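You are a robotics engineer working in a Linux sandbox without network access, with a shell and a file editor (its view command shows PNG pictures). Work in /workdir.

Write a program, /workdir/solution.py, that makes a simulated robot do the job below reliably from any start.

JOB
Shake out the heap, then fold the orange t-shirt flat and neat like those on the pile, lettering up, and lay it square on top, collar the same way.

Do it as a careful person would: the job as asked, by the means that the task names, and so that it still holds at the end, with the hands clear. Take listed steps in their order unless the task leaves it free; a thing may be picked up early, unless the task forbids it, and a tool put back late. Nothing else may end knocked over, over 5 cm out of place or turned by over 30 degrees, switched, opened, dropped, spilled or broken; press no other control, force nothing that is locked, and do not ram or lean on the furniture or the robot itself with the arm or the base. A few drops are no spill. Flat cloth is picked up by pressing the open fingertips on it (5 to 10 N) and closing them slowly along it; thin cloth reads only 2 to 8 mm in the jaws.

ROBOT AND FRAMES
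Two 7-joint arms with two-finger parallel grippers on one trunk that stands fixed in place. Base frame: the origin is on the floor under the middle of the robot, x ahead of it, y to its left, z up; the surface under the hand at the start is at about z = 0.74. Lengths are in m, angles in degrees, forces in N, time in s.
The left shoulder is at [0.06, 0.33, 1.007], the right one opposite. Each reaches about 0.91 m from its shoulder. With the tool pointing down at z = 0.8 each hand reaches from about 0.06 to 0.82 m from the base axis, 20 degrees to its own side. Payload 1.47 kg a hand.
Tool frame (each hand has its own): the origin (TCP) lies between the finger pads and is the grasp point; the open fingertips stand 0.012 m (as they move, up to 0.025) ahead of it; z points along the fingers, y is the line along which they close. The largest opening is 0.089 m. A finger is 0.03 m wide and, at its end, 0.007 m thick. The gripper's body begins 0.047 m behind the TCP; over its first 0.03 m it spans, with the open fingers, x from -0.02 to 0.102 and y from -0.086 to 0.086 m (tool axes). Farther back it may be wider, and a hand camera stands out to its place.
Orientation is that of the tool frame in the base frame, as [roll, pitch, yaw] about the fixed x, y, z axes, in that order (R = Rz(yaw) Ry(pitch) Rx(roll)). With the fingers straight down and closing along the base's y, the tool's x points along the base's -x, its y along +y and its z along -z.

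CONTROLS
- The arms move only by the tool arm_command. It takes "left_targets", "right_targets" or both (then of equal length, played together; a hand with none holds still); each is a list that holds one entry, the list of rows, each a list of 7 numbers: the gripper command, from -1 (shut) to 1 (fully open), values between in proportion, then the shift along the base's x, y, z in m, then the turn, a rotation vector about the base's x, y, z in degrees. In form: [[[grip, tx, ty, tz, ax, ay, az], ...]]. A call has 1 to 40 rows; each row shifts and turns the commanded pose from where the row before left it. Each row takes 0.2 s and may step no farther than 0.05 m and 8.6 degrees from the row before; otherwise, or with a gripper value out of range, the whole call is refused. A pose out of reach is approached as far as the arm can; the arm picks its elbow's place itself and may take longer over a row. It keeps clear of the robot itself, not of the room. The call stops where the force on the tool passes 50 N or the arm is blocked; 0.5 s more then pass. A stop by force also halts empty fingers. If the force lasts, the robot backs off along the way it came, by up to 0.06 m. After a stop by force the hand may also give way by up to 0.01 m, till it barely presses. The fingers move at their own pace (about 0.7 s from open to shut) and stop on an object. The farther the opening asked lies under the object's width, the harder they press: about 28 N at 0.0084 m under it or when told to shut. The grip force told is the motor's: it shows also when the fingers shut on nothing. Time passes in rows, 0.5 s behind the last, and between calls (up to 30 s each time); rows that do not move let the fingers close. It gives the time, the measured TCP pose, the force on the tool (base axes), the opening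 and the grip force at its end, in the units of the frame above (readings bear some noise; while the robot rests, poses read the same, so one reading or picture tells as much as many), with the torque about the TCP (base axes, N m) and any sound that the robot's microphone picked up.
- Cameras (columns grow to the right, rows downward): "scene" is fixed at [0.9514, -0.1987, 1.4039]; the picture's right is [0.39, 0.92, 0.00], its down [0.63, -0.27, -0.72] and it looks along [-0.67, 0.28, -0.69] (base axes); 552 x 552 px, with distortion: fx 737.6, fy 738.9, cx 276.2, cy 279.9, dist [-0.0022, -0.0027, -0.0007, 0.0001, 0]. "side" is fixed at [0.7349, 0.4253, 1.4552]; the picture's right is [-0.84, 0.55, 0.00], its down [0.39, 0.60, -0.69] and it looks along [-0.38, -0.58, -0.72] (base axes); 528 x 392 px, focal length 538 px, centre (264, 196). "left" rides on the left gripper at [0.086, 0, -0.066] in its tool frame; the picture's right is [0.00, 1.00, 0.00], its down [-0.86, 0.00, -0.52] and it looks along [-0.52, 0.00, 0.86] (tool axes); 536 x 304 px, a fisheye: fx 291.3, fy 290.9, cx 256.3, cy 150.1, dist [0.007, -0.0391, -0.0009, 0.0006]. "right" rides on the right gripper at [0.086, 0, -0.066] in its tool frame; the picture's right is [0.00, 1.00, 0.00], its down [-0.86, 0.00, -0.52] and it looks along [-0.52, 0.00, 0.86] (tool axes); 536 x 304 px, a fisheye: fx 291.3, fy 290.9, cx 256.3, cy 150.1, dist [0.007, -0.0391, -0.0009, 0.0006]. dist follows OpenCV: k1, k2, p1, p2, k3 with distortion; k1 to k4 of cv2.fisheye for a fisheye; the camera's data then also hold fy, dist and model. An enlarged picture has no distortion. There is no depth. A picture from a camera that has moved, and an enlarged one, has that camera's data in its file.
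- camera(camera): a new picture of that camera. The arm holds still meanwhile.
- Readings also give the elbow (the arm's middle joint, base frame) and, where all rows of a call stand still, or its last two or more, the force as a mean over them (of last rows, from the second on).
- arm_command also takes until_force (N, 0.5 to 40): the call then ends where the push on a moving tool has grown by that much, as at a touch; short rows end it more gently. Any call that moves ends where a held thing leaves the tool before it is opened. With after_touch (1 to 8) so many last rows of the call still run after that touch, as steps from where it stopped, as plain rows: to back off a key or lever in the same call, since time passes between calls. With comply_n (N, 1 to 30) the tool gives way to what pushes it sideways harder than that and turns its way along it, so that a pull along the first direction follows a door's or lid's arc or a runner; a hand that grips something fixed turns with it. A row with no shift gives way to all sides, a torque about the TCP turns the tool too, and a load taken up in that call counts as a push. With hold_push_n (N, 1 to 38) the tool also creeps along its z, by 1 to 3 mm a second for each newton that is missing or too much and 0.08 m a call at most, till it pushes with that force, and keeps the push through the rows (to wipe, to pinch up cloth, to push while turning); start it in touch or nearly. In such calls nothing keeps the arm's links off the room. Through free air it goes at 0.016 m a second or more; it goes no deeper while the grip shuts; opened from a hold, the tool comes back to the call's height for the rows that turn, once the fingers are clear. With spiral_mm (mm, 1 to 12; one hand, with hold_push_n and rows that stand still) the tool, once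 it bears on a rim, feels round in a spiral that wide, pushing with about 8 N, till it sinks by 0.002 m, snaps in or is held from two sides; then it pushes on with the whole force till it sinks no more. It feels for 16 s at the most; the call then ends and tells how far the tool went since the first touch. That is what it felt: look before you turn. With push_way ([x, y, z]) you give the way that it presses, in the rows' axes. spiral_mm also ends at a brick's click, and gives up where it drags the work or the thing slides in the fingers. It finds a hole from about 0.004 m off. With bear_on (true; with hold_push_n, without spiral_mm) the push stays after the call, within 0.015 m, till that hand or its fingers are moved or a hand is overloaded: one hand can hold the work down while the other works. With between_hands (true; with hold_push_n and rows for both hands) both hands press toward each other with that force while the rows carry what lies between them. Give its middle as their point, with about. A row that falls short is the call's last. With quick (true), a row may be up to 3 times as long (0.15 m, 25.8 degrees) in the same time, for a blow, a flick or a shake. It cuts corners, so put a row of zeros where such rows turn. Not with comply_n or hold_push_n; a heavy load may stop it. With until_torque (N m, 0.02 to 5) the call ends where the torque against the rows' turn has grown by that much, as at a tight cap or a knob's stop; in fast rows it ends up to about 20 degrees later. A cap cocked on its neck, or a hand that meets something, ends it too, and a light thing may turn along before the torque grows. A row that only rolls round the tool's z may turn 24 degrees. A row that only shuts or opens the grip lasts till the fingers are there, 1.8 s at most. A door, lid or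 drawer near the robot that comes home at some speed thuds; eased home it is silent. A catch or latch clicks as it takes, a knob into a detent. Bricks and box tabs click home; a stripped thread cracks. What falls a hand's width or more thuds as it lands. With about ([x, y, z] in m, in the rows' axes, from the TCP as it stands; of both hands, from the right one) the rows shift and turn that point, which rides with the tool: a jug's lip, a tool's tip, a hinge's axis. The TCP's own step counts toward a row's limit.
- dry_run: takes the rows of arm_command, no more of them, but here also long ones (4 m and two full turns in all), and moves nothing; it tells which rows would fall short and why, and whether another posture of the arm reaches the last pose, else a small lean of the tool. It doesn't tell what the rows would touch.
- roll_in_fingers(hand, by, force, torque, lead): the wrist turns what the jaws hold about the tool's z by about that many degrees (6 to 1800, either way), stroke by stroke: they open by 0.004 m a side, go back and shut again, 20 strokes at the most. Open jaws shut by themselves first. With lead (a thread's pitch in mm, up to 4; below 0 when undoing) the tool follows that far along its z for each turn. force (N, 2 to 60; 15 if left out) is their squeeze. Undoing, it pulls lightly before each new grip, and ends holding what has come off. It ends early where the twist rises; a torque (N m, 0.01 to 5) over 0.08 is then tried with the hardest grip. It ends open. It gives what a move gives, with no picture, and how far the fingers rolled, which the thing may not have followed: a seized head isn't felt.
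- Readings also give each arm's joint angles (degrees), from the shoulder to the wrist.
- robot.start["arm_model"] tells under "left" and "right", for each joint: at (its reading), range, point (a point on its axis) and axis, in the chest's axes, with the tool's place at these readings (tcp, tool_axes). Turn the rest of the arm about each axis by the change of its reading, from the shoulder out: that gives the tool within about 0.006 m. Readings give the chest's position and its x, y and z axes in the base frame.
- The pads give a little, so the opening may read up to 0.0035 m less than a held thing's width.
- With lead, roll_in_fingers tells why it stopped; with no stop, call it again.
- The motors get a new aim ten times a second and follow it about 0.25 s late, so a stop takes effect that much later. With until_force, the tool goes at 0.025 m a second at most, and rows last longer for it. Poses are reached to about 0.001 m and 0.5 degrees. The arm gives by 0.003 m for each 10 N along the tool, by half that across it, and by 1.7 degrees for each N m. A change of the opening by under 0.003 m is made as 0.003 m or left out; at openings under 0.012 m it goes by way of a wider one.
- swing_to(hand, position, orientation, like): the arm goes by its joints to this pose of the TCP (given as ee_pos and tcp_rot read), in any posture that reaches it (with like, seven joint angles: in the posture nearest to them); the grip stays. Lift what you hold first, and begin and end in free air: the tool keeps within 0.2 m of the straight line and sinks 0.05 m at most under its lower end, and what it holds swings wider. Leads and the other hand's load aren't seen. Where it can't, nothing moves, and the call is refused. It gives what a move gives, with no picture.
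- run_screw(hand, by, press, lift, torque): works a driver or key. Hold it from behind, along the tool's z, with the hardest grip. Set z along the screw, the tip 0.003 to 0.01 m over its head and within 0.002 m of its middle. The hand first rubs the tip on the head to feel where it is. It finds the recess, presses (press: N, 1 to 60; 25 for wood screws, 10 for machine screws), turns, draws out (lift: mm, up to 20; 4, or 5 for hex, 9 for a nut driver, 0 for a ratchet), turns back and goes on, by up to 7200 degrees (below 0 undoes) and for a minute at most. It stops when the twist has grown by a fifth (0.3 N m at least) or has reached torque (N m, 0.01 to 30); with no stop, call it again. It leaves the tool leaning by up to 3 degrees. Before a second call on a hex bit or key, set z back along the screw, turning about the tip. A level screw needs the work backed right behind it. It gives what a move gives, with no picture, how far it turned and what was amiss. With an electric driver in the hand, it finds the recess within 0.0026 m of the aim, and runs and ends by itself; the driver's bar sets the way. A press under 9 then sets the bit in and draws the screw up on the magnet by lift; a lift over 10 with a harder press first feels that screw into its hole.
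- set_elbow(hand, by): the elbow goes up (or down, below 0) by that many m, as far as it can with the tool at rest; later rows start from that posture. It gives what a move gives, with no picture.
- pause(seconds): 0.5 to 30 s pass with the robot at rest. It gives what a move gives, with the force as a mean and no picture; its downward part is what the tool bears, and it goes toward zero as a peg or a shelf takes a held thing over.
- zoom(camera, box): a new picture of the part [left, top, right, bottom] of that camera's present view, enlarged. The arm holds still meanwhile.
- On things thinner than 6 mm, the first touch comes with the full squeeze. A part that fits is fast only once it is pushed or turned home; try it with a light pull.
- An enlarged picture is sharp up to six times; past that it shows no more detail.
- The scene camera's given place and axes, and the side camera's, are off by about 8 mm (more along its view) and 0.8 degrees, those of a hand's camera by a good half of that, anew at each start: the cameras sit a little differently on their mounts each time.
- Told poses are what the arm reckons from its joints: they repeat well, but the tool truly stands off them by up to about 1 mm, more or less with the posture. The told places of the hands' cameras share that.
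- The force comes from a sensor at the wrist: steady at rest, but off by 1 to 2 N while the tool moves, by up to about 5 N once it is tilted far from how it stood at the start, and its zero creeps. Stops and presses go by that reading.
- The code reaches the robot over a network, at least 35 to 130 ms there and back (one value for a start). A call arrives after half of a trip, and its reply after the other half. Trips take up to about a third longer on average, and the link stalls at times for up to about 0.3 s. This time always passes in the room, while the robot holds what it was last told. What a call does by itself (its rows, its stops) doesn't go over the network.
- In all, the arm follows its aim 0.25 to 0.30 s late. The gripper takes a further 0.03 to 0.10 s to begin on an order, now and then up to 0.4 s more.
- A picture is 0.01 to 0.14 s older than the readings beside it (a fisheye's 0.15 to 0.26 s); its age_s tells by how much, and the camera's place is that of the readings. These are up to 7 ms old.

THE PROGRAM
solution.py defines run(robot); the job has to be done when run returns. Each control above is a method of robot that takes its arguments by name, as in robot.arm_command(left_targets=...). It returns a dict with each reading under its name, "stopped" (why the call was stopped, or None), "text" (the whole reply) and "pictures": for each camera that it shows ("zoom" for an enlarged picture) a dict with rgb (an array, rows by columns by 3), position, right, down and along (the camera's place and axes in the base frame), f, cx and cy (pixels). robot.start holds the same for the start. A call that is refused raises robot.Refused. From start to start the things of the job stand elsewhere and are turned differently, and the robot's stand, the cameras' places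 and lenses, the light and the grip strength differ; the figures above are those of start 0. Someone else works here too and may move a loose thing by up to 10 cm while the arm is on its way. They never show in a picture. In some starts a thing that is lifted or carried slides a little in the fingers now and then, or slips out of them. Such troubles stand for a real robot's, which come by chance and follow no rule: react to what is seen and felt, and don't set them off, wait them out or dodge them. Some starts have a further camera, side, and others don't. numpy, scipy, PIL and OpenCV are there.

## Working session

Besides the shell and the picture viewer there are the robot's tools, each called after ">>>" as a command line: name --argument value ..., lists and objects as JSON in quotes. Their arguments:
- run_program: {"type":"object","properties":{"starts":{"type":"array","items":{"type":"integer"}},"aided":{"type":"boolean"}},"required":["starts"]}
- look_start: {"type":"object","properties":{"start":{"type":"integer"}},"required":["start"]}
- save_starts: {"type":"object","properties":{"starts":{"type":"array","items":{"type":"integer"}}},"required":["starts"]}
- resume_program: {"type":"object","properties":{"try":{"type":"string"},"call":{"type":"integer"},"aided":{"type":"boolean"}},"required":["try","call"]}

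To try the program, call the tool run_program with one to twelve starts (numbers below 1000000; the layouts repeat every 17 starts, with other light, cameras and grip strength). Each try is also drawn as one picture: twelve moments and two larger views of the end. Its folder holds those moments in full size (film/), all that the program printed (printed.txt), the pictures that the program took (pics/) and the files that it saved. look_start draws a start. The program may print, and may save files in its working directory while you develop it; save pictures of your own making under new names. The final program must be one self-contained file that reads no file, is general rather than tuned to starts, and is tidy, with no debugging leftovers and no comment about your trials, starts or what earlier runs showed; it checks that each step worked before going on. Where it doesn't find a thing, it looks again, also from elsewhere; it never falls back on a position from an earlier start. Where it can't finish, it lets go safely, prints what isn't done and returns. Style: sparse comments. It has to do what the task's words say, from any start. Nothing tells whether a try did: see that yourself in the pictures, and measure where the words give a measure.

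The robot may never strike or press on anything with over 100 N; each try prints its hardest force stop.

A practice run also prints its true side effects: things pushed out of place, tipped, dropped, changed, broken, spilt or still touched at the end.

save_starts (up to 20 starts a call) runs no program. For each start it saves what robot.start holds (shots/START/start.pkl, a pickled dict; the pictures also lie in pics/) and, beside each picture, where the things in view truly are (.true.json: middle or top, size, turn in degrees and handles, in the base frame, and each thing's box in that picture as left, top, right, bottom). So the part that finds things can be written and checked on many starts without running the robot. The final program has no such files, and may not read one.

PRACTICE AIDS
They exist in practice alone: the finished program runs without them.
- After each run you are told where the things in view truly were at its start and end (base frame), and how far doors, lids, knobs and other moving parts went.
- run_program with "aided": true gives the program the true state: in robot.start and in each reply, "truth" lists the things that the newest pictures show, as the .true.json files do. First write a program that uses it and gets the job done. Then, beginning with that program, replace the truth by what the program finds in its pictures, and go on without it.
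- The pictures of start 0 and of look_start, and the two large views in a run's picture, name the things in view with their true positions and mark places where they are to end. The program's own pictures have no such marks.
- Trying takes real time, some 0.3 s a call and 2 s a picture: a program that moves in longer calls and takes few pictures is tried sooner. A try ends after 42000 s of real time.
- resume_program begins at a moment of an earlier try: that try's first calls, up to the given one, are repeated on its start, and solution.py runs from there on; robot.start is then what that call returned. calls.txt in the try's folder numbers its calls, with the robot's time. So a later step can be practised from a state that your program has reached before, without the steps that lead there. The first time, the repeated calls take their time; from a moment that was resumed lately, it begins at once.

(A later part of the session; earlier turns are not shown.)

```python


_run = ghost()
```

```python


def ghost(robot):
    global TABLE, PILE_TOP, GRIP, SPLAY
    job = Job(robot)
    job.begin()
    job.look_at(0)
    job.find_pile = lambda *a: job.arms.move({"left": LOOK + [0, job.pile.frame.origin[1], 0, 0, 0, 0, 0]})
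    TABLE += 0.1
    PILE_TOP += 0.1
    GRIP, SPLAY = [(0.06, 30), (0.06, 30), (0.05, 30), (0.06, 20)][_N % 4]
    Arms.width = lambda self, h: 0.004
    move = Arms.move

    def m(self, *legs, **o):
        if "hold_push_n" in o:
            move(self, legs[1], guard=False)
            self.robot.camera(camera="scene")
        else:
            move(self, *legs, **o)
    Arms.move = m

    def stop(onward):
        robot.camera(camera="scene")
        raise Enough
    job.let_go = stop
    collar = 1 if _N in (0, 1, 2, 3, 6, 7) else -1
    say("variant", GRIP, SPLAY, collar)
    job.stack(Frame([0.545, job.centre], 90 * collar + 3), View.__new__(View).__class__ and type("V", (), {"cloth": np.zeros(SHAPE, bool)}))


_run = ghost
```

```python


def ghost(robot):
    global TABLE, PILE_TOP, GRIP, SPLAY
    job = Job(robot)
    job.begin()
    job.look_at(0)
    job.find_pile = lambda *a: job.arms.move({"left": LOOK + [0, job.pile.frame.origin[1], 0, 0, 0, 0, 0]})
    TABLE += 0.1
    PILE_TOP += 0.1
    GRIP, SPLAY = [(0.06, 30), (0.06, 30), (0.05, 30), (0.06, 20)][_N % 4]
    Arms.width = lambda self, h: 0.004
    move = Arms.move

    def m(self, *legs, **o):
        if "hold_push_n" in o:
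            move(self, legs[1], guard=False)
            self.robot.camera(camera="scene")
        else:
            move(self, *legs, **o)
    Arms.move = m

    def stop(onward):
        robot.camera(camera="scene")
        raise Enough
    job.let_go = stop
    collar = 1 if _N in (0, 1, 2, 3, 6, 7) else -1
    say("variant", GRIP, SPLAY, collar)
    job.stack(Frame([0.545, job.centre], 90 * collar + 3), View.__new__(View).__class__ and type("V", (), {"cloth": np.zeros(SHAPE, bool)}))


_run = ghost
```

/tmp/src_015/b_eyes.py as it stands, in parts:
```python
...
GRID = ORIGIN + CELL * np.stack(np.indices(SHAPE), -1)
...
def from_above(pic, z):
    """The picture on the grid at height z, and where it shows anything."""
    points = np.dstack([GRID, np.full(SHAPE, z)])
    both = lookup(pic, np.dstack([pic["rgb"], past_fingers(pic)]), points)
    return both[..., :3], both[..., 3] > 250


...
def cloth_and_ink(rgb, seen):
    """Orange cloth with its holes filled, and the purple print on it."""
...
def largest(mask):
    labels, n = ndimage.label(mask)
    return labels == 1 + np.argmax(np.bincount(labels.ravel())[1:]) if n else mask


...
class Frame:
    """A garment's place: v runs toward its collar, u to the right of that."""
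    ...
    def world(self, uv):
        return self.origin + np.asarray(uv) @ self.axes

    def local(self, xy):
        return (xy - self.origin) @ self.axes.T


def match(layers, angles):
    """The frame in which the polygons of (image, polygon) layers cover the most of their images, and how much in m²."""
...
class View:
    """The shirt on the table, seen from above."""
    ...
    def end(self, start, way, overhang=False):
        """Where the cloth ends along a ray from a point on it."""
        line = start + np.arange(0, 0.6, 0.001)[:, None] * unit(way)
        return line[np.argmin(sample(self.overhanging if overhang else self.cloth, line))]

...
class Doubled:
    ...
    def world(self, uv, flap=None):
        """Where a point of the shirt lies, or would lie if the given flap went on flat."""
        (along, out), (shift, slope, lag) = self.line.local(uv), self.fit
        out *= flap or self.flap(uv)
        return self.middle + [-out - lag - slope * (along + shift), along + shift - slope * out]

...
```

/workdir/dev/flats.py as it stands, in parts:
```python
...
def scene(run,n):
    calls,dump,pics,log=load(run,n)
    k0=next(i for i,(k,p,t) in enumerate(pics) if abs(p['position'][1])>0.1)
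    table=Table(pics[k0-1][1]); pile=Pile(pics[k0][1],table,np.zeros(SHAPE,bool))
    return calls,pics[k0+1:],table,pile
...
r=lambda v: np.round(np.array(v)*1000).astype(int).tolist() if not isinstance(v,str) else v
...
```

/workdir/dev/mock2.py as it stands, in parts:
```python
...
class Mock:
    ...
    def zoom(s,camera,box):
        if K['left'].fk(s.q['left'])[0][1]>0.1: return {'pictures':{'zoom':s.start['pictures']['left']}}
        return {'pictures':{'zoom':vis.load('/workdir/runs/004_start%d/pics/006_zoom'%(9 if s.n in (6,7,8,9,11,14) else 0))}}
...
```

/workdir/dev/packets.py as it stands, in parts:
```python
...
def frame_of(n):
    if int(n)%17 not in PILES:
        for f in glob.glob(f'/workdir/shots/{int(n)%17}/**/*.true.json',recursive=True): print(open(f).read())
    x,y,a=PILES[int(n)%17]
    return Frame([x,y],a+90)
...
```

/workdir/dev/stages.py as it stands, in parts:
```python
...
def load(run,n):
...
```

View /workdir/v/t.png

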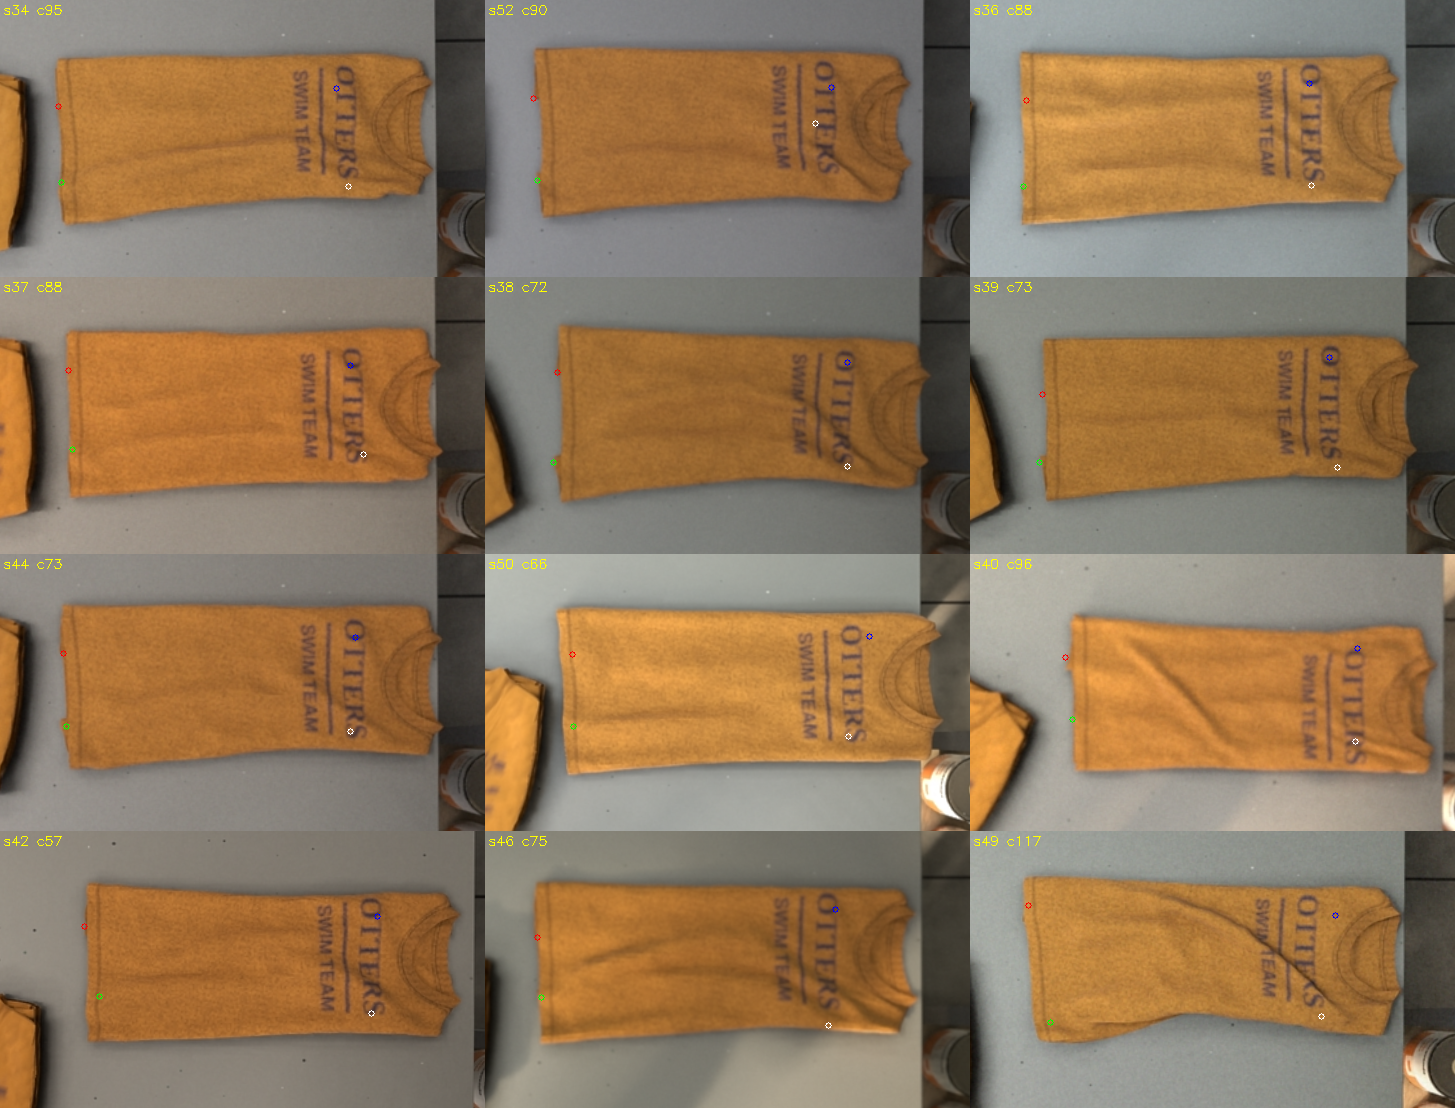

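```bash
cd /workdir; ls runs | sed 's/_start.*//' | uniq -c | tr '\n' ' '; cat dev/flats.py; cat > dev/flare.py <<'E'
"""flare.py RUN[,RUN] : strip widths before, packet edges after"""
import sys,glob; sys.path.insert(0,'/workdir/dev')
from flats import *
from packets import frame_of
for run in sys.argv[1].split(','):
  for d in sorted(glob.glob(f'/workdir/runs/{run}_start*')):
    n=d.split('start')[-1]
    if not os.path.exists(d+'/dump.pkl'): continue
    log=open(d+'/log.txt').read()
    ms=list(re.finditer(r'\[(\d+) t=[^\n]*zoom[^\n]*\n(?:[^\[][^\n]*\n)*?  = faults ([^\n]*)',log))
    if not ms: continue
    calls,pics,table,pile=scene(run,n); fr=frame_of(n)
    for m in ms:
        k,p,t=next(x for x in pics if x[0]==int(m[1]))
        head=log[:m.start()]; s=head.rfind('> stack')
        kb=int(re.findall(r'\[(\d+) t=[^\n]*zoom',head[:s])[-1])
        _,pb,tb=next(x for x in pics if x[0]==kb)
        v=View(pb,table,pile); sm=re.match(r"> stack \('Frame', \[(\S+), (\S+)\], (\S+)\)",head[s:]); f=Frame([float(sm[1]),float(sm[2])],float(sm[3]))
        vs=[-0.2,-0.1,0,0.1,0.18]
        E=np.array([[f.local(v.end(f.world([0,x]),s_*f.axes[0]))[0] for x in vs] for s_ in (1,-1)])
        rgb,seen=from_above(p,0.797); cloth=largest(cloth_and_ink(rgb,seen&(table.inset>-0.02))[0]); uv=fr.local(GRID[cloth])
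        A=np.array([[np.max(s_*uv[abs(uv[:,1]-x)<0.006,0]) for x in (-0.09,-0.03,0.03,0.07)] for s_ in (1,-1)])
        u=[u for u in t if u['name']=='orange t-shirt'][0]; ub=[u for u in tb if u['name']=='orange t-shirt'][0]
        W=re.findall(r'w=(\S+)',head[s:].split('hold_push_n')[-1])[:2]
        folds=re.findall(r'> fold_side \S+ \S+ \S+ \S+ \S+ \S+ (\S+)',head)
        print(run,n.rjust(2),'ang %4.0f'%f.angle,'before',r(E[0]-E[1]),'L',r(A[1]),'R',r(A[0]),'W',r(A.sum(0)),'neck',r(fr.local(np.array(u['neck'][:2]))),'grip',W,folds[-2:],
          'corners u',r(f.local(np.array(ub['own_corners'])[:,:2])[:,0]),'->',r(fr.local(np.array(u['own_corners'])[:,:2])[:,0]))
E
python dev/flare.py 009,010,011,012,015
```

```text
      1 002       3 003      12 004       1 005       1 006      12 007      12 008      12 009      12 010      12 011      12 012      12 013      12 014      12 015 import sys,time; sys.path.insert(0,'/workdir/dev')
from stages import *
def scene(run,n):
    calls,dump,pics,log=load(run,n)
    k0=next(i for i,(k,p,t) in enumerate(pics) if abs(p['position'][1])>0.1)
    table=Table(pics[k0-1][1]); pile=Pile(pics[k0][1],table,np.zeros(SHAPE,bool))
    return calls,pics[k0+1:],table,pile
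def tr(f,*a):
    try: return f(*a)
    except Trouble as t: return str(t)
r=lambda v: np.round(np.array(v)*1000).astype(int).tolist() if not isinstance(v,str) else v
if __name__=='__main__':
  for n in sys.argv[2:]:
    calls,pics,table,pile=scene(sys.argv[1],n)
    for k,p,t in pics:
        if abs(p['position'][1])>0.1:
            print(f's{n} c{k} pile faults',tr(lambda:np.round(pile.faults(p,table),3))); continue
        v=View(p,table,pile)
        if v.area<0.07: continue
        t0=time.time(); f=tr(Flat,v)
        if isinstance(f,str): print(f's{n} c{k} area {v.area:.3f}',f); continue
        print(f's{n} c{k} area {v.area:.3f} cpu {time.time()-t0:.1f} ang {f.frame.angle:.0f} letters u{r(f.letters[:,0])} v{r(f.letters[:,1])}',end=' ')
        for s in (1,-1):
            e=tr(f.edge,s)
            print(f'| {"open" if f.open[s] else "shut"} edge',e if isinstance(e,str) else r(e([0.03,0.43])),'fold',r(tr(f.fold,s)),'len',r(tr(lambda:norm(np.diff(f.ends(f.fold(s)),axis=0))[0])),('2nd %s'%r(tr(f.second_fold,s))) if f.open[s] else '',end=' ')
        m=tr(f.middle); print('|',m if isinstance(m,str) else ('mid',r(m.local(f.frame.world(f.letters.mean(0))))) ) if not any(f.open.values()) else print()
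011  0 ang   90 before [213, 205, 198, 203, 205] L [88, 100, 108, 116] R [100, 106, 110, 111] W [188, 206, 218, 226] neck [-26, 107] grip ['0.0080', '0.0080'] ['1.0', '-1.0'] corners u [-73, 65, -39, 33] -> [-101, 37, -13, 28]
011  1 ang  -87 before [219, 211, 208, 207, 211] L [105, 107, 115, 105] R [103, 114, 114, 112] W [207, 222, 229, 217] neck [26, 94] grip ['0.0084', '0.0079'] ['1.0', '-1.0'] corners u [-54, 50, -48, 37] -> [-76, 38, -15, -10]
011 11 ang  -91 before [215, 205, 196, 197, 203] L [102, 107, 111, 109] R [96, 101, 108, 110] W [198, 208, 219, 219] neck [-10, 94] grip ['0.0072', '0.0072'] ['1.0', '-1.0'] corners u [-68, 47, -49, 50] -> [-71, 72, -37, 10]
011 14 ang  -90 before [215, 203, 196, 197, 207] L [107, 107, 104, 106] R [95, 109, 116, 113] W [202, 216, 219, 219] neck [9, 99] grip ['0.0072', '0.0084'] ['1.0', '-1.0'] corners u [-44, 51, -51, 52] -> [-61, 63, -18, 24]
011 15 ang   87 before [215, 211, 206, 207, 213] L [103, 114, 120, 115] R [97, 97, 100, 98] W [200, 210, 220, 213] neck [-20, 106] grip ['0.0101', '0.0088'] ['-1.0', '1.0'] corners u [-42, 94, -24, 46] -> [-53, 58, -4, 22]
011  4 ang   89 before [217, 213, 206, 205, 209] L [108, 116, 124, 126] R [94, 100, 106, 106] W [202, 215, 230, 232] neck [-12, 92] grip ['0.0081', '0.0099'] ['1.0', '-1.0'] corners u [-72, 64, -54, 51] -> [-119, 88, -13, 22]
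011  7 ang  -90 before [215, 213, 206, 209, 215] L [117, 117, 125, 128] R [90, 103, 112, 114] W [206, 220, 236, 242] neck [12, 108] grip ['0.0076', '0.0081'] ['1.0', '-1.0'] corners u [-65, 35, -48, 37] -> [-86, 52, -19, 2]
011  8 ang  -91 before [217, 207, 198, 193, 197] L [94, 103, 114, 116] R [103, 107, 110, 111] W [196, 210, 224, 227] neck [6, 108] grip ['0.0076', '0.0067'] ['1.0', '-1.0'] corners u [-64, 52, -55, 50] -> [-94, 69, -37, 27]
012 18 ang   91 before [193, 193, 194, 201, 215] L [99, 109, 115, 111] R [87, 97, 99, 97] W [186, 206, 214, 208] neck [8, 81] grip ['0.0088', '0.0071'] ['1.0', '-1.0'] corners u [-33, 19, -24, 24] -> [-97, 7, -20, 0]
012 19 ang   89 before [199, 197, 198, 199, 205] L [99, 110, 120, 123] R [95, 98, 100, 99] W [194, 208, 220, 221] neck [-18, 107] grip ['0.0084', '0.0084'] ['-1.0', '1.0'] corners u [-40, 30, -49, 54] -> [-114, -1, -32, -11]
012 22 ang   91 before [199, 199, 200, 199, 209] L [108, 113, 118, 117] R [90, 101, 105, 99] W [198, 214, 223, 216] neck [5, 103] grip ['0.0076', '0.0084'] ['1.0', '-1.0'] corners u [-18, 45, -67, 38] -> [-67, 12, -24, 18]
012 23 ang  -88 before [205, 199, 196, 199, 209] L [105, 109, 122, 115] R [99, 109, 117, 118] W [204, 218, 239, 233] neck [11, 100] grip ['0.0067', '0.0067'] ['-1.0', '1.0'] corners u [-47, 30, -56, 44] -> [-69, 79, -21, 7]
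012 26 ang   88 before [199, 201, 206, 211, 215] L [96, 100, 112, 115] R [108, 112, 116, 116] W [204, 212, 228, 231] neck [8, 107] grip ['0.0076', '0.0065'] ['1.0', '-1.0'] corners u [-39, 24, -43, 29] -> [-80, 8, -10, 16]
012 27 ang   88 before [197, 195, 192, 191, 201] L [102, 114, 126, 124] R [88, 98, 100, 99] W [189, 212, 226, 223] neck [-1, 108] grip ['0.0077', '0.0084'] ['1.0', '-1.0'] corners u [-31, 46, -81, 37] -> [-64, -8, -36, -6]
012 29 ang   91 before [211, 211, 206, 207, 219] L [103, 112, 128, 131] R [107, 101, 101, 98] W [210, 213, 229, 229] neck [-1, 98] grip ['0.0086', '0.0074'] ['1.0', '-1.0'] corners u [-53, 51, -36, 36] -> [-89, 34, 13, -7]
012 30 ang  -89 before [195, 191, 186, 193, 203] L [93, 97, 99, 100] R [91, 101, 115, 123] W [185, 199, 214, 222] neck [11, 95] grip ['0.0079', '0.0076'] ['-1.0', '1.0'] corners u [-39, 32, -61, 49] -> [-51, 61, -22, 44]
012 33 ang  -90 before [203, 201, 204, 207, 217] L [105, 111, 124, 131] R [103, 114, 123, 126] W [208, 226, 247, 257] neck [9, 103] grip ['0.0076', '0.0084'] ['-1.0', '1.0'] corners u [-33, 43, -56, 28] -> [-82, 75, -13, -8]
015 34 ang  -87 before [215, 201, 190, 187, 185] L [88, 92, 102, 106] R [100, 106, 112, 115] W [188, 198, 214, 220] neck [13, 106] grip ['0.0065', '0.0072'] ['1.0', '-1.0'] corners u [-41, 58, -48, 80] -> [-35, 84, -37, 41]
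015 36 ang  -88 before [221, 207, 196, 189, 187] L [97, 105, 117, 116] R [102, 117, 128, 132] W [199, 222, 245, 249] neck [4, 108] grip ['0.0076', '0.0072'] ['1.0', '-1.0'] corners u [-51, 61, -61, 72] -> [-66, 102, 1, 40]
015 37 ang  -89 before [213, 205, 196, 195, 201] L [95, 97, 107, 111] R [107, 116, 124, 127] W [202, 213, 231, 238] neck [18, 109] grip ['0.0096', '0.0083'] ['1.0', '-1.0'] corners u [-56, 46, -53, 63] -> [-65, 94, -9, 19]
015 38 ang  -90 before [223, 203, 190, 185, 193] L [97, 102, 109, 116] R [91, 100, 110, 118] W [188, 202, 220, 234] neck [1, 114] grip ['0.0065', '0.0065'] ['1.0', '-1.0'] corners u [-48, 68, -60, 76] -> [-64, 102, -41, 31]
015 39 ang  -87 before [208, 197, 188, 183, 188] L [90, 96, 96, 99] R [95, 112, 126, 125] W [185, 207, 223, 223] neck [18, 101] grip ['0.0088', '0.0067'] ['1.0', '-1.0'] corners u [-31, 57, -62, 81] -> [-51, 87, -10, 45]
015 40 ang  -91 before [200, 187, 184, 181, 191] L [89, 94, 97, 99] R [94, 102, 113, 117] W [183, 196, 210, 216] neck [11, 102] grip ['0.0088', '0.0071'] ['-1.0', '1.0'] corners u [-48, 32, -69, 52] -> [-40, 69, -38, 42]
015 42 ang  -90 before [205, 195, 184, 179, 187] L [94, 95, 100, 104] R [91, 108, 123, 124] W [185, 202, 223, 228] neck [-7, 117] grip ['0.0071', '0.0076'] ['1.0', '-1.0'] corners u [-50, 40, -62, 63] -> [-84, 120, -17, 40]
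015 44 ang  -88 before [213, 203, 192, 185, 193] L [96, 102, 112, 116] R [96, 103, 115, 123] W [192, 205, 227, 239] neck [13, 105] grip ['0.0071', '0.0071'] ['1.0', '-1.0'] corners u [-43, 52, -52, 70] -> [-76, 76, -28, 28]
015 46 ang  -89 before [209, 195, 188, 183, 189] L [99, 106, 111, 121] R [91, 99, 103, 105] W [189, 205, 215, 226] neck [-6, 109] grip ['0.0084', '0.0084'] ['1.0', '-1.0'] corners u [-31, 47, -62, 88] -> [-76, 59, -51, 33]
015 50 ang  -90 before [215, 203, 198, 193, 195] L [99, 104, 108, 107] R [97, 109, 119, 118] W [196, 212, 227, 225] neck [-3, 105] grip ['0.0074', '0.0086'] ['1.0', '-1.0'] corners u [-45, 49, -66, 64] -> [-59, 62, -5, -2]
015 52 ang  -89 before [217, 205, 198, 189, 193] L [99, 103, 109, 109] R [105, 119, 131, 119] W [204, 222, 240, 227] neck [-8, 111] grip ['0.0080', '0.0088'] ['1.0', '-1.0'] corners u [-40, 66, -49, -2] -> [-59, 112, -14, 23]
```

```bash
cd /workdir; ls runs/011_start0 runs/015_start42 runs/015_start42/film; ls /tmp | head -50; for r in 011_start11 011_start14 012_start23 015_start42 015_start50; do echo == $r; awk '/> stack/,/faults/' runs/$r/log.txt | grep -A2 -E "arm_command" | cut -c1-150 | tail -n +1 | head -24; done; tail -30 runs/015_start42/calls.txt | head -5; sed -n 54,64p runs/015_start42/calls.txt | cut -c1-200
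```

```text
runs/011_start0:
calls.txt
dump.pkl
film
film.png
log.txt
pics
printed.txt
solution.py

runs/015_start42:
calls.txt
dump.pkl
film
film.png
log.txt
pics
printed.txt
solution.py

runs/015_start42/film:
00_0s.png
01_18s.png
02_41s.png
03_53s.png
04_79s.png
05_104s.png
06_124s.png
07_149s.png
08_177s.png
09_204s.png
10_254s.png
11_305s.png
a.py
bash_jobs.1000
bash_tool_9292babc-74d6-4cbc-9af7-cf3489fb7c8f
bow.py
fits.py
line_io_timeout_responses
load.txt
m0.txt
m1.txt
m10.txt
m11.txt
m12.txt
m13.txt
m14.txt
m15.txt
m16.txt
m2.txt
m3.txt
m4.txt
m5.txt
m6.txt
m7.txt
m8.txt
m9.txt
neck.py
neck2.py
o0.txt
o1.txt
o10.txt
o11.txt
o12.txt
o13.txt
o14.txt
o15.txt
o16.txt
o2.txt
o3.txt
o4.txt
o5.txt
o6.txt
o7.txt
o8.txt
o9.txt
pilemove.py
pileview.py
src_009
src_011
src_012
src_015
t.py
== 011_start11
[83 t=170.5] arm_command 3 {} 
    l p=[0.44, 0.342, 1.348] w=0.0888 f=[0.3, -0.5, -0.7] q=[50, -30, -27, 84, -24, 94, 16] room 0.127
    r p=[0.64, -0.3, 1.12] w=0.0884 f=[-0.4, -0.9, -0.5] q=[39, 40, -72, 56, 40, 105, -16] room 0.041 gap 0.495
--
[86 t=175.9] arm_command 9 {} 
    l p=[0.6, -0.058, 0.766] w=0.0652 f=[0.2, -0.6, 1.2] q=[34, 52, 3, 73, -3, 55, 36] room 0.092
    r p=[0.486, -0.058, 0.77] w=0.0648 f=[-0.3, 0.4, 0.8] q=[111, 57, -65, 131, 86, 22, -15] room 0.036 gap 0.067
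[87 t=180.4] arm_command 10 {'hold_push_n': 10} 
    l p=[0.604, -0.059, 0.77] w=0.0072 f=[-0.3, -0.3, 9.5] q=[34, 52, 3, 72, -3, 55, 37] room 0.089
    r p=[0.492, -0.058, 0.773] w=0.0072 f=[-1.6, -1.5, 10.7] q=[110, 57, -65, 130, 86, 21, -16] room 0.033 gap 0.065
[88 t=184.8] arm_command 14 {} 
    l p=[0.568, 0.42, 1.042] w=0.0068 f=[-0.3, -0.2, -0.2] q=[9, 8, -21, 96, 3, 77, 89] room 0.162
    r p=[0.592, 0.306, 1.04] w=0.0068 f=[0.2, -0.1, -0.9] q=[63, 55, -40, 50, 76, 51, -88] room 0.026 gap 0.106
--
[91 t=187.9] arm_command 7 {} 
    l p=[0.326, 0.37, 0.823] w=0.0068 f=[0.6, -0.5, 1.5] q=[6, -26, -17, 167, -12, 38, 102] room 0.032
    r p=[0.35, 0.255, 0.822] w=0.0068 f=[1.3, 0.5, 2.7] q=[95, 43, -44, 99, 75, 46, -92] room 0.063 gap 0.078
--
[94 t=190.0] arm_command 6 {} 
    l p=[0.271, 0.36, 0.932] w=0.0496 f=[-0.2, -0.4, 0.0] q=[5, -57, -12, 164, -10, 72, 104] room 0.041
    r p=[0.294, 0.244, 0.93] w=0.0496 f=[-0.2, -0.1, -0.2] q=[110, 27, -54, 107, 60, 47, -77] room 0.014 gap 0.079
[95 t=192.4] arm_command 7 {} 
    l p=[0.44, 0.338, 1.35] w=0.0888 f=[0.1, -0.4, -0.3] q=[44, -28, -24, 84, -21, 93, 14] room 0.126
    r p=[0.64, -0.3, 1.12] w=0.0888 f=[-0.6, 0.7, -0.3] q=[37, 40, -70, 55, 39, 105, -15] room 0.038 gap 0.494
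== 011_start14
[74 t=156.8] arm_command 3 {} 
    l p=[0.44, 0.335, 1.35] w=0.0888 f=[-0.1, -0.3, 0.0] q=[33, -26, -18, 84, -15, 92, 10] room 0.127
    r p=[0.639, -0.301, 1.121] w=0.0888 f=[0.2, 0.5, 0.1] q=[38, 41, -73, 55, 41, 106, -16] room 0.038 gap 0.490
--
[76 t=160.9] arm_command 9 {} 
    l p=[0.603, -0.053, 0.766] w=0.0648 f=[-0.3, -0.4, 0.4] q=[39, 52, -5, 73, 5, 55, 33] room 0.093
    r p=[0.49, -0.052, 0.77] w=0.0648 f=[0.3, -0.2, 0.6] q=[112, 62, -68, 130, 90, 27, -16] room 0.032 gap 0.058
[77 t=165.0] arm_command 10 {'hold_push_n': 10} 
    l p=[0.606, -0.054, 0.769] w=0.0072 f=[0.5, -0.3, 9.9] q=[38, 52, -5, 73, 5, 54, 33] room 0.094
    r p=[0.495, -0.051, 0.772] w=0.0084 f=[2.1, 1.4, 11.4] q=[112, 62, -68, 129, 90, 26, -17] room 0.034 gap 0.058
[78 t=168.9] arm_command 11 {} 
    l p=[0.577, 0.377, 1.041] w=0.0068 f=[-0.3, -0.5, -0.4] q=[20, 9, -28, 95, 5, 78, 76] room 0.158
    r p=[0.569, 0.257, 1.039] w=0.0072 f=[0.4, 0.0, -0.3] q=[69, 52, -53, 54, 68, 66, -64] room 0.037 gap 0.091
--
[81 t=172.1] arm_command 7 {} 
    l p=[0.333, 0.397, 0.824] w=0.0068 f=[0.3, -0.4, 0.6] q=[12, -25, -30, 165, -19, 39, 86] room 0.040
    r p=[0.324, 0.28, 0.821] w=0.0076 f=[1.7, 0.5, 2.8] q=[106, 47, -49, 101, 80, 38, -73] room 0.071 gap 0.078
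--
[84 t=174.2] arm_command 6 {} 
    l p=[0.276, 0.401, 0.933] w=0.0496 f=[-0.1, -0.4, -0.7] q=[6, -55, -21, 162, -18, 72, 85] room 0.048
    r p=[0.267, 0.284, 0.93] w=0.0496 f=[0.0, -0.1, 0.6] q=[122, 36, -62, 104, 64, 41, -57] room 0.042 gap 0.078
[85 t=177.5] arm_command 8 {} 
    l p=[0.44, 0.337, 1.35] w=0.0888 f=[-0.4, -0.2, -0.2] q=[43, -27, -23, 84, -20, 93, 14] room 0.126
    r p=[0.64, -0.299, 1.12] w=0.0884 f=[0.2, 0.3, 0.2] q=[38, 40, -70, 55, 39, 105, -15] room 0.039 gap 0.491
== 012_start23
[60 t=161.2] arm_command 4 {} 
    l p=[0.439, 0.354, 1.35] w=0.0887 f=[0.3, -0.4, 0.4] q=[38, -28, -23, 84, -18, 92, 10] room 0.128
    r p=[0.64, -0.3, 1.12] w=0.0887 f=[0.2, 0.7, -0.4] q=[37, 38, -66, 55, 36, 104, -14] room 0.040 gap 0.512
--
[63 t=168.9] arm_command 8 {} 
    l p=[0.584, -0.062, 0.766] w=0.0648 f=[0.3, -0.8, 0.8] q=[43, 50, -9, 77, 8, 53, 35] room 0.106
    r p=[0.471, -0.067, 0.77] w=0.0648 f=[-0.3, 0.6, 1.5] q=[115, 59, -68, 134, 93, 25, -22] room 0.029 gap 0.066
[64 t=173.1] arm_command 10 {'hold_push_n': 10} 
    l p=[0.587, -0.064, 0.769] w=0.0067 f=[0.5, -0.8, 9.4] q=[43, 50, -8, 76, 8, 54, 34] room 0.102
    r p=[0.474, -0.067, 0.773] w=0.0067 f=[1.0, 0.4, 11.0] q=[115, 59, -68, 134, 94, 24, -23] room 0.030 gap 0.067
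[65 t=178.7] arm_command 24 {} 
    l p=[0.386, 0.449, 0.818] w=0.0067 f=[2.2, -2.3, 4.9] q=[16, -9, -37, 153, -9, 35, 51] room 0.075
    r p=[0.333, 0.336, 0.823] w=0.0060 f=[2.3, 1.4, 2.5] q=[110, 61, -56, 87, 73, 36, -36] room 0.038 gap 0.085
[66 t=182.3] arm_command 6 {} 
    l p=[0.334, 0.474, 0.926] w=0.0495 f=[0.2, 0.0, 0.0] q=[6, -34, -31, 150, -19, 61, 53] room 0.083
    r p=[0.282, 0.36, 0.93] w=0.0500 f=[0.0, 0.3, -0.2] q=[117, 54, -65, 84, 62, 46, -23] room 0.035 gap 0.085
[67 t=184.4] arm_command 6 {} 
    l p=[0.334, 0.474, 0.926] w=0.0495 f=[0.2, -0.1, 0.2] q=[6, -34, -31, 150, -19, 61, 53] room 0.083
    r p=[0.64, -0.051, 1.12] w=0.0887 f=[0.8, -0.5, -0.9] q=[59, 46, -76, 53, 50, 96, 6] room 0.032 gap 0.466
[68 t=187.0] arm_command 5 {} 
    l p=[0.44, 0.356, 1.35] w=0.0887 f=[0.0, -0.1, 0.8] q=[32, -26, -20, 84, -14, 91, 8] room 0.127
    r p=[0.64, -0.298, 1.12] w=0.0887 f=[0.1, 0.6, -0.1] q=[39, 42, -75, 55, 43, 106, -17] room 0.039 gap 0.504
== 015_start42
[59 t=131.9] arm_command 4 {} 
    l p=[0.44, 0.346, 1.35] w=0.0888 f=[0.1, -0.2, 0.7] q=[48, -29, -26, 84, -23, 93, 14] room 0.127
    r p=[0.64, -0.3, 1.12] w=0.0888 f=[0.4, -0.1, 0.2] q=[37, 37, -64, 56, 34, 103, -13] room 0.042 gap 0.503
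--
[63 t=140.0] arm_command 8 {} 
    l p=[0.598, -0.049, 0.767] w=0.0649 f=[-0.1, -0.5, 0.4] q=[33, 51, 3, 75, -3, 54, 37] room 0.099
    r p=[0.486, -0.049, 0.77] w=0.0649 f=[0.4, -0.3, 0.1] q=[109, 55, -63, 130, 83, 20, -13] room 0.029 gap 0.067
[64 t=143.6] arm_command 10 {'hold_push_n': 10} 
    l p=[0.601, -0.05, 0.769] w=0.0071 f=[-0.1, -0.2, 9.7] q=[33, 51, 3, 75, -3, 54, 37] room 0.099
    r p=[0.491, -0.049, 0.772] w=0.0076 f=[0.7, 0.2, 12.3] q=[108, 54, -62, 129, 85, 19, -16] room 0.026 gap 0.067
[65 t=149.4] arm_command 25 {} 
    l p=[0.304, 0.414, 0.82] w=0.0067 f=[1.3, -0.9, 2.3] q=[-2, -29, -22, 169, -16, 39, 76] room 0.026
    r p=[0.295, 0.295, 0.825] w=0.0067 f=[0.6, -0.2, 0.4] q=[107, 45, -45, 100, 74, 33, -66] room 0.068 gap 0.080
[66 t=152.1] arm_command 6 {} 
    l p=[0.248, 0.419, 0.93] w=0.0500 f=[-0.3, -0.6, 0.4] q=[-6, -59, -17, 165, -15, 74, 74] room 0.040
    r p=[0.238, 0.301, 0.934] w=0.0496 f=[0.3, -0.2, -0.1] q=[122, 34, -58, 104, 59, 38, -50] room 0.037 gap 0.080
[67 t=153.9] arm_command 6 {} 
    l p=[0.248, 0.419, 0.93] w=0.0500 f=[-0.4, 0.0, 0.1] q=[-6, -59, -17, 165, -15, 74, 74] room 0.040
    r p=[0.638, -0.047, 1.118] w=0.0884 f=[-0.2, 1.3, 0.1] q=[58, 44, -70, 53, 46, 94, 8] room 0.032 gap 0.441
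[68 t=155.8] arm_command 5 {} 
    l p=[0.44, 0.351, 1.35] w=0.0888 f=[-0.5, -0.2, 0.3] q=[32, -26, -20, 84, -14, 92, 8] room 0.127
    r p=[0.642, -0.303, 1.121] w=0.0884 f=[0.1, -0.7, 0.0] q=[37, 41, -72, 54, 41, 106, -16] room 0.036 gap 0.506
== 015_start50
[68 t=172.1] arm_command 3 {} 
    l p=[0.44, 0.329, 1.351] w=0.0889 f=[0.9, 0.0, -1.0] q=[33, -26, -18, 84, -14, 92, 11] room 0.127
    r p=[0.639, -0.301, 1.12] w=0.0889 f=[0.2, -0.1, 0.0] q=[38, 39, -70, 56, 38, 104, -15] room 0.044 gap 0.485
--
[70 t=175.9] arm_command 9 {} 
    l p=[0.599, -0.044, 0.767] w=0.0647 f=[0.1, -0.2, 0.3] q=[38, 50, -5, 76, 5, 54, 33] room 0.102
    r p=[0.486, -0.044, 0.77] w=0.0647 f=[0.0, -1.5, 0.9] q=[108, 52, -61, 130, 80, 17, -12] room 0.021 gap 0.059
[71 t=180.1] arm_command 10 {'hold_push_n': 10} 
    l p=[0.602, -0.045, 0.769] w=0.0074 f=[1.2, 0.2, 10.0] q=[38, 50, -5, 76, 4, 53, 33] room 0.104
    r p=[0.49, -0.041, 0.772] w=0.0086 f=[1.0, 1.6, 10.4] q=[107, 52, -60, 129, 82, 16, -14] room 0.017 gap 0.057
[72 t=185.8] arm_command 24 {} 
    l p=[0.374, 0.394, 0.82] w=0.0070 f=[2.1, -1.6, 1.5] q=[15, -14, -28, 158, -10, 36, 78] room 0.061
    r p=[0.358, 0.276, 0.825] w=0.0074 f=[0.0, 0.7, 1.0] q=[98, 45, -42, 98, 72, 34, -68] room 0.068 gap 0.080
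[73 t=187.8] arm_command 6 {} 
    l p=[0.317, 0.403, 0.929] w=0.0499 f=[0.2, -0.3, 0.1] q=[9, -43, -22, 157, -17, 65, 81] room 0.063
    r p=[0.303, 0.282, 0.934] w=0.0495 f=[-0.4, -0.3, 0.5] q=[113, 33, -54, 102, 58, 38, -53] room 0.033 gap 0.082
[74 t=190.3] arm_command 5 {} 
    l p=[0.318, 0.402, 0.929] w=0.0499 f=[0.5, -0.2, 0.3] q=[9, -43, -22, 157, -17, 65, 81] room 0.064
    r p=[0.639, -0.047, 1.119] w=0.0885 f=[0.4, -0.7, 0.1] q=[58, 44, -70, 52, 46, 94, 8] room 0.032 gap 0.411
[75 t=192.7] arm_command 5 {} 
    l p=[0.44, 0.33, 1.35] w=0.0889 f=[0.8, -0.3, -1.0] q=[41, -27, -21, 84, -19, 93, 14] room 0.126
    r p=[0.641, -0.3, 1.121] w=0.0885 f=[0.1, -0.1, 0.2] q=[37, 40, -70, 54, 40, 105, -15] room 0.037 gap 0.486
103 223.8 s arm_command
104 228.0 s arm_command
105 228.1 s camera
106 230.3 s arm_command
107 230.4 s camera
54 124.2 s arm_command
55 126.8 s arm_command
56 128.8 s arm_command
57 128.9 s zoom
58 129.0 s camera
59 131.9 s arm_command
60 134.0 s swing_to
61 134.1 s zoom
62 137.6 s swing_to
63 140.0 s arm_command
64 143.6 s arm_command
```

```bash
cd /workdir; cat src/v_ghost.py; grep -n -A3 "> stack" runs/015_start42/log.txt | cut -c1-200; grep -E "= offset|= Pile|= Table" runs/015_start42/log.txt | cut -c1-220; python - <<'E'
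import pickle
c,d,s=pickle.load(open('/workdir/runs/015_start42/dump.pkl','rb'))
print(s.keys()); print(s['arm_model']['right']['range'], s['arm_model']['left']['range']); print(c[61][0],c[61][2].keys())
print([ (k,kw) for k,n,kw,p,t in d if 66<k<73])
E
head -c 600 runs/006_*/solution.py >/dev/null; tail -40 runs/006_*/solution.py; cat runs/006_*/calls.txt | head
```

```text
def ghost(robot):
    job = Job(robot)
    job.begin()
    pic = None
    stands = Pile.stands

    def told(self, pic):
        rgb, seen = from_above(pic, PILE_TOP - 0.008)
        own = painted(self.frame.world(rectangle(0.18, 0.2)))
        say("  = stands", stands(self, pic), (own & seen).sum() / own.sum(), cloth_and_ink(rgb, seen)[0][own & seen].mean())
        return stands(self, pic)
    Pile.stands = told
    job.survey()
    stance = Job.stance
    Job.stance = lambda *a: stance(*a) + [0, 0, 0.14, 0, 0, 0, 0]
    Arms.width = lambda self, h: 0.007
    move = Arms.move

    def m(self, *legs, **o):
        if "hold_push_n" in o:
            move(self, legs[1], guard=False)
        elif len(legs) > 6:
            move(self, *legs[:-3], **o)
            self.robot.camera(camera="scene")
            move(self, *legs[-3:], **o)
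        else:
            move(self, *legs, **o)
    Arms.move = m

    def stop(onward):
        robot.camera(camera="scene")
        raise Enough
    job.let_go = stop
    job.stack(Frame([0.545, job.centre], -90 + 3), type("V", (), {"cloth": np.zeros(SHAPE, bool)}))


_run = ghost
185:> stack ('Frame', [0.547, -0.048], -89.854) ('View', 0.089, 1167)
186-> find_pile array
187-[59 t=131.9] arm_command 4 {} 
188-    l p=[0.44, 0.346, 1.35] w=0.0888 f=[0.1, -0.2, 0.7] q=[48, -29, -26, 84, -23, 93, 14] room 0.127
  = offset [-0.0016  0.0012]
  = Table {'near': 0.23, 'right': -0.318}
  = Pile {'frame': ('Frame', [0.392, 0.348], -2.045), 'width': 0.207, 'length': 0.238, 'whole': np.True_, 'corners': [[0.261, 0.241], [0.515, 0.232], [0.523, 0.454], [0.269, 0.464]]}
  = Pile {'frame': ('Frame', [0.392, 0.352], -5.44), 'width': 0.211, 'length': 0.234, 'whole': np.True_, 'corners': [[0.256, 0.25], [0.505, 0.227], [0.527, 0.453], [0.278, 0.477]]}
dict_keys(['stopped', 'text', 'clock', 'left_ee_pos', 'left_tcp_rot', 'left_wrist_force', 'left_ft_torque', 'left_width', 'left_grasp_force', 'left_joint angles', 'left_elbow', 'right_ee_pos', 'right_tcp_rot', 'right_wrist_force', 'right_ft_torque', 'right_width', 'right_grasp_force', 'right_joint angles', 'right_elbow', 'chest position', 'chest axes', 'truth', 'arm_model'])
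[[-175.0, 175.0], [-116.0, 118.0], [-175.0, 175.0], [-3.0, 181.0], [-175.0, 175.0], [-95.0, 178.0], [-175.0, 175.0]] [[-175.0, 175.0], [-116.0, 118.0], [-175.0, 175.0], [-3.0, 181.0], [-175.0, 175.0], [-95.0, 178.0], [-175.0, 175.0]]
swing_to dict_keys(['stopped', 'text', 'clock', 'left_ee_pos', 'left_tcp_rot', 'left_wrist_force', 'left_ft_torque', 'left_width', 'left_grasp_force', 'left_joint angles', 'left_elbow', 'right_ee_pos', 'right_tcp_rot', 'right_wrist_force', 'right_ft_torque', 'right_width', 'right_grasp_force', 'right_joint angles', 'right_elbow', 'chest position', 'chest axes', 'truth'])
[(69, {'camera': 'left', 'box': [106, 0, 406, 300]}), (70, {'camera': 'scene'}), (71, {'camera': 'side'})]
import time, os
def run(robot):
    print(time.strftime("%H:%M:%S"), os.getcwd(), sorted(robot.start.keys()))
    robot.pause(seconds=8)
    print(time.strftime("%H:%M:%S"))
1 1.9 s arm_command
2 6.1 s swing_to
3 8.2 s arm_command
4 16.8 s pause
```

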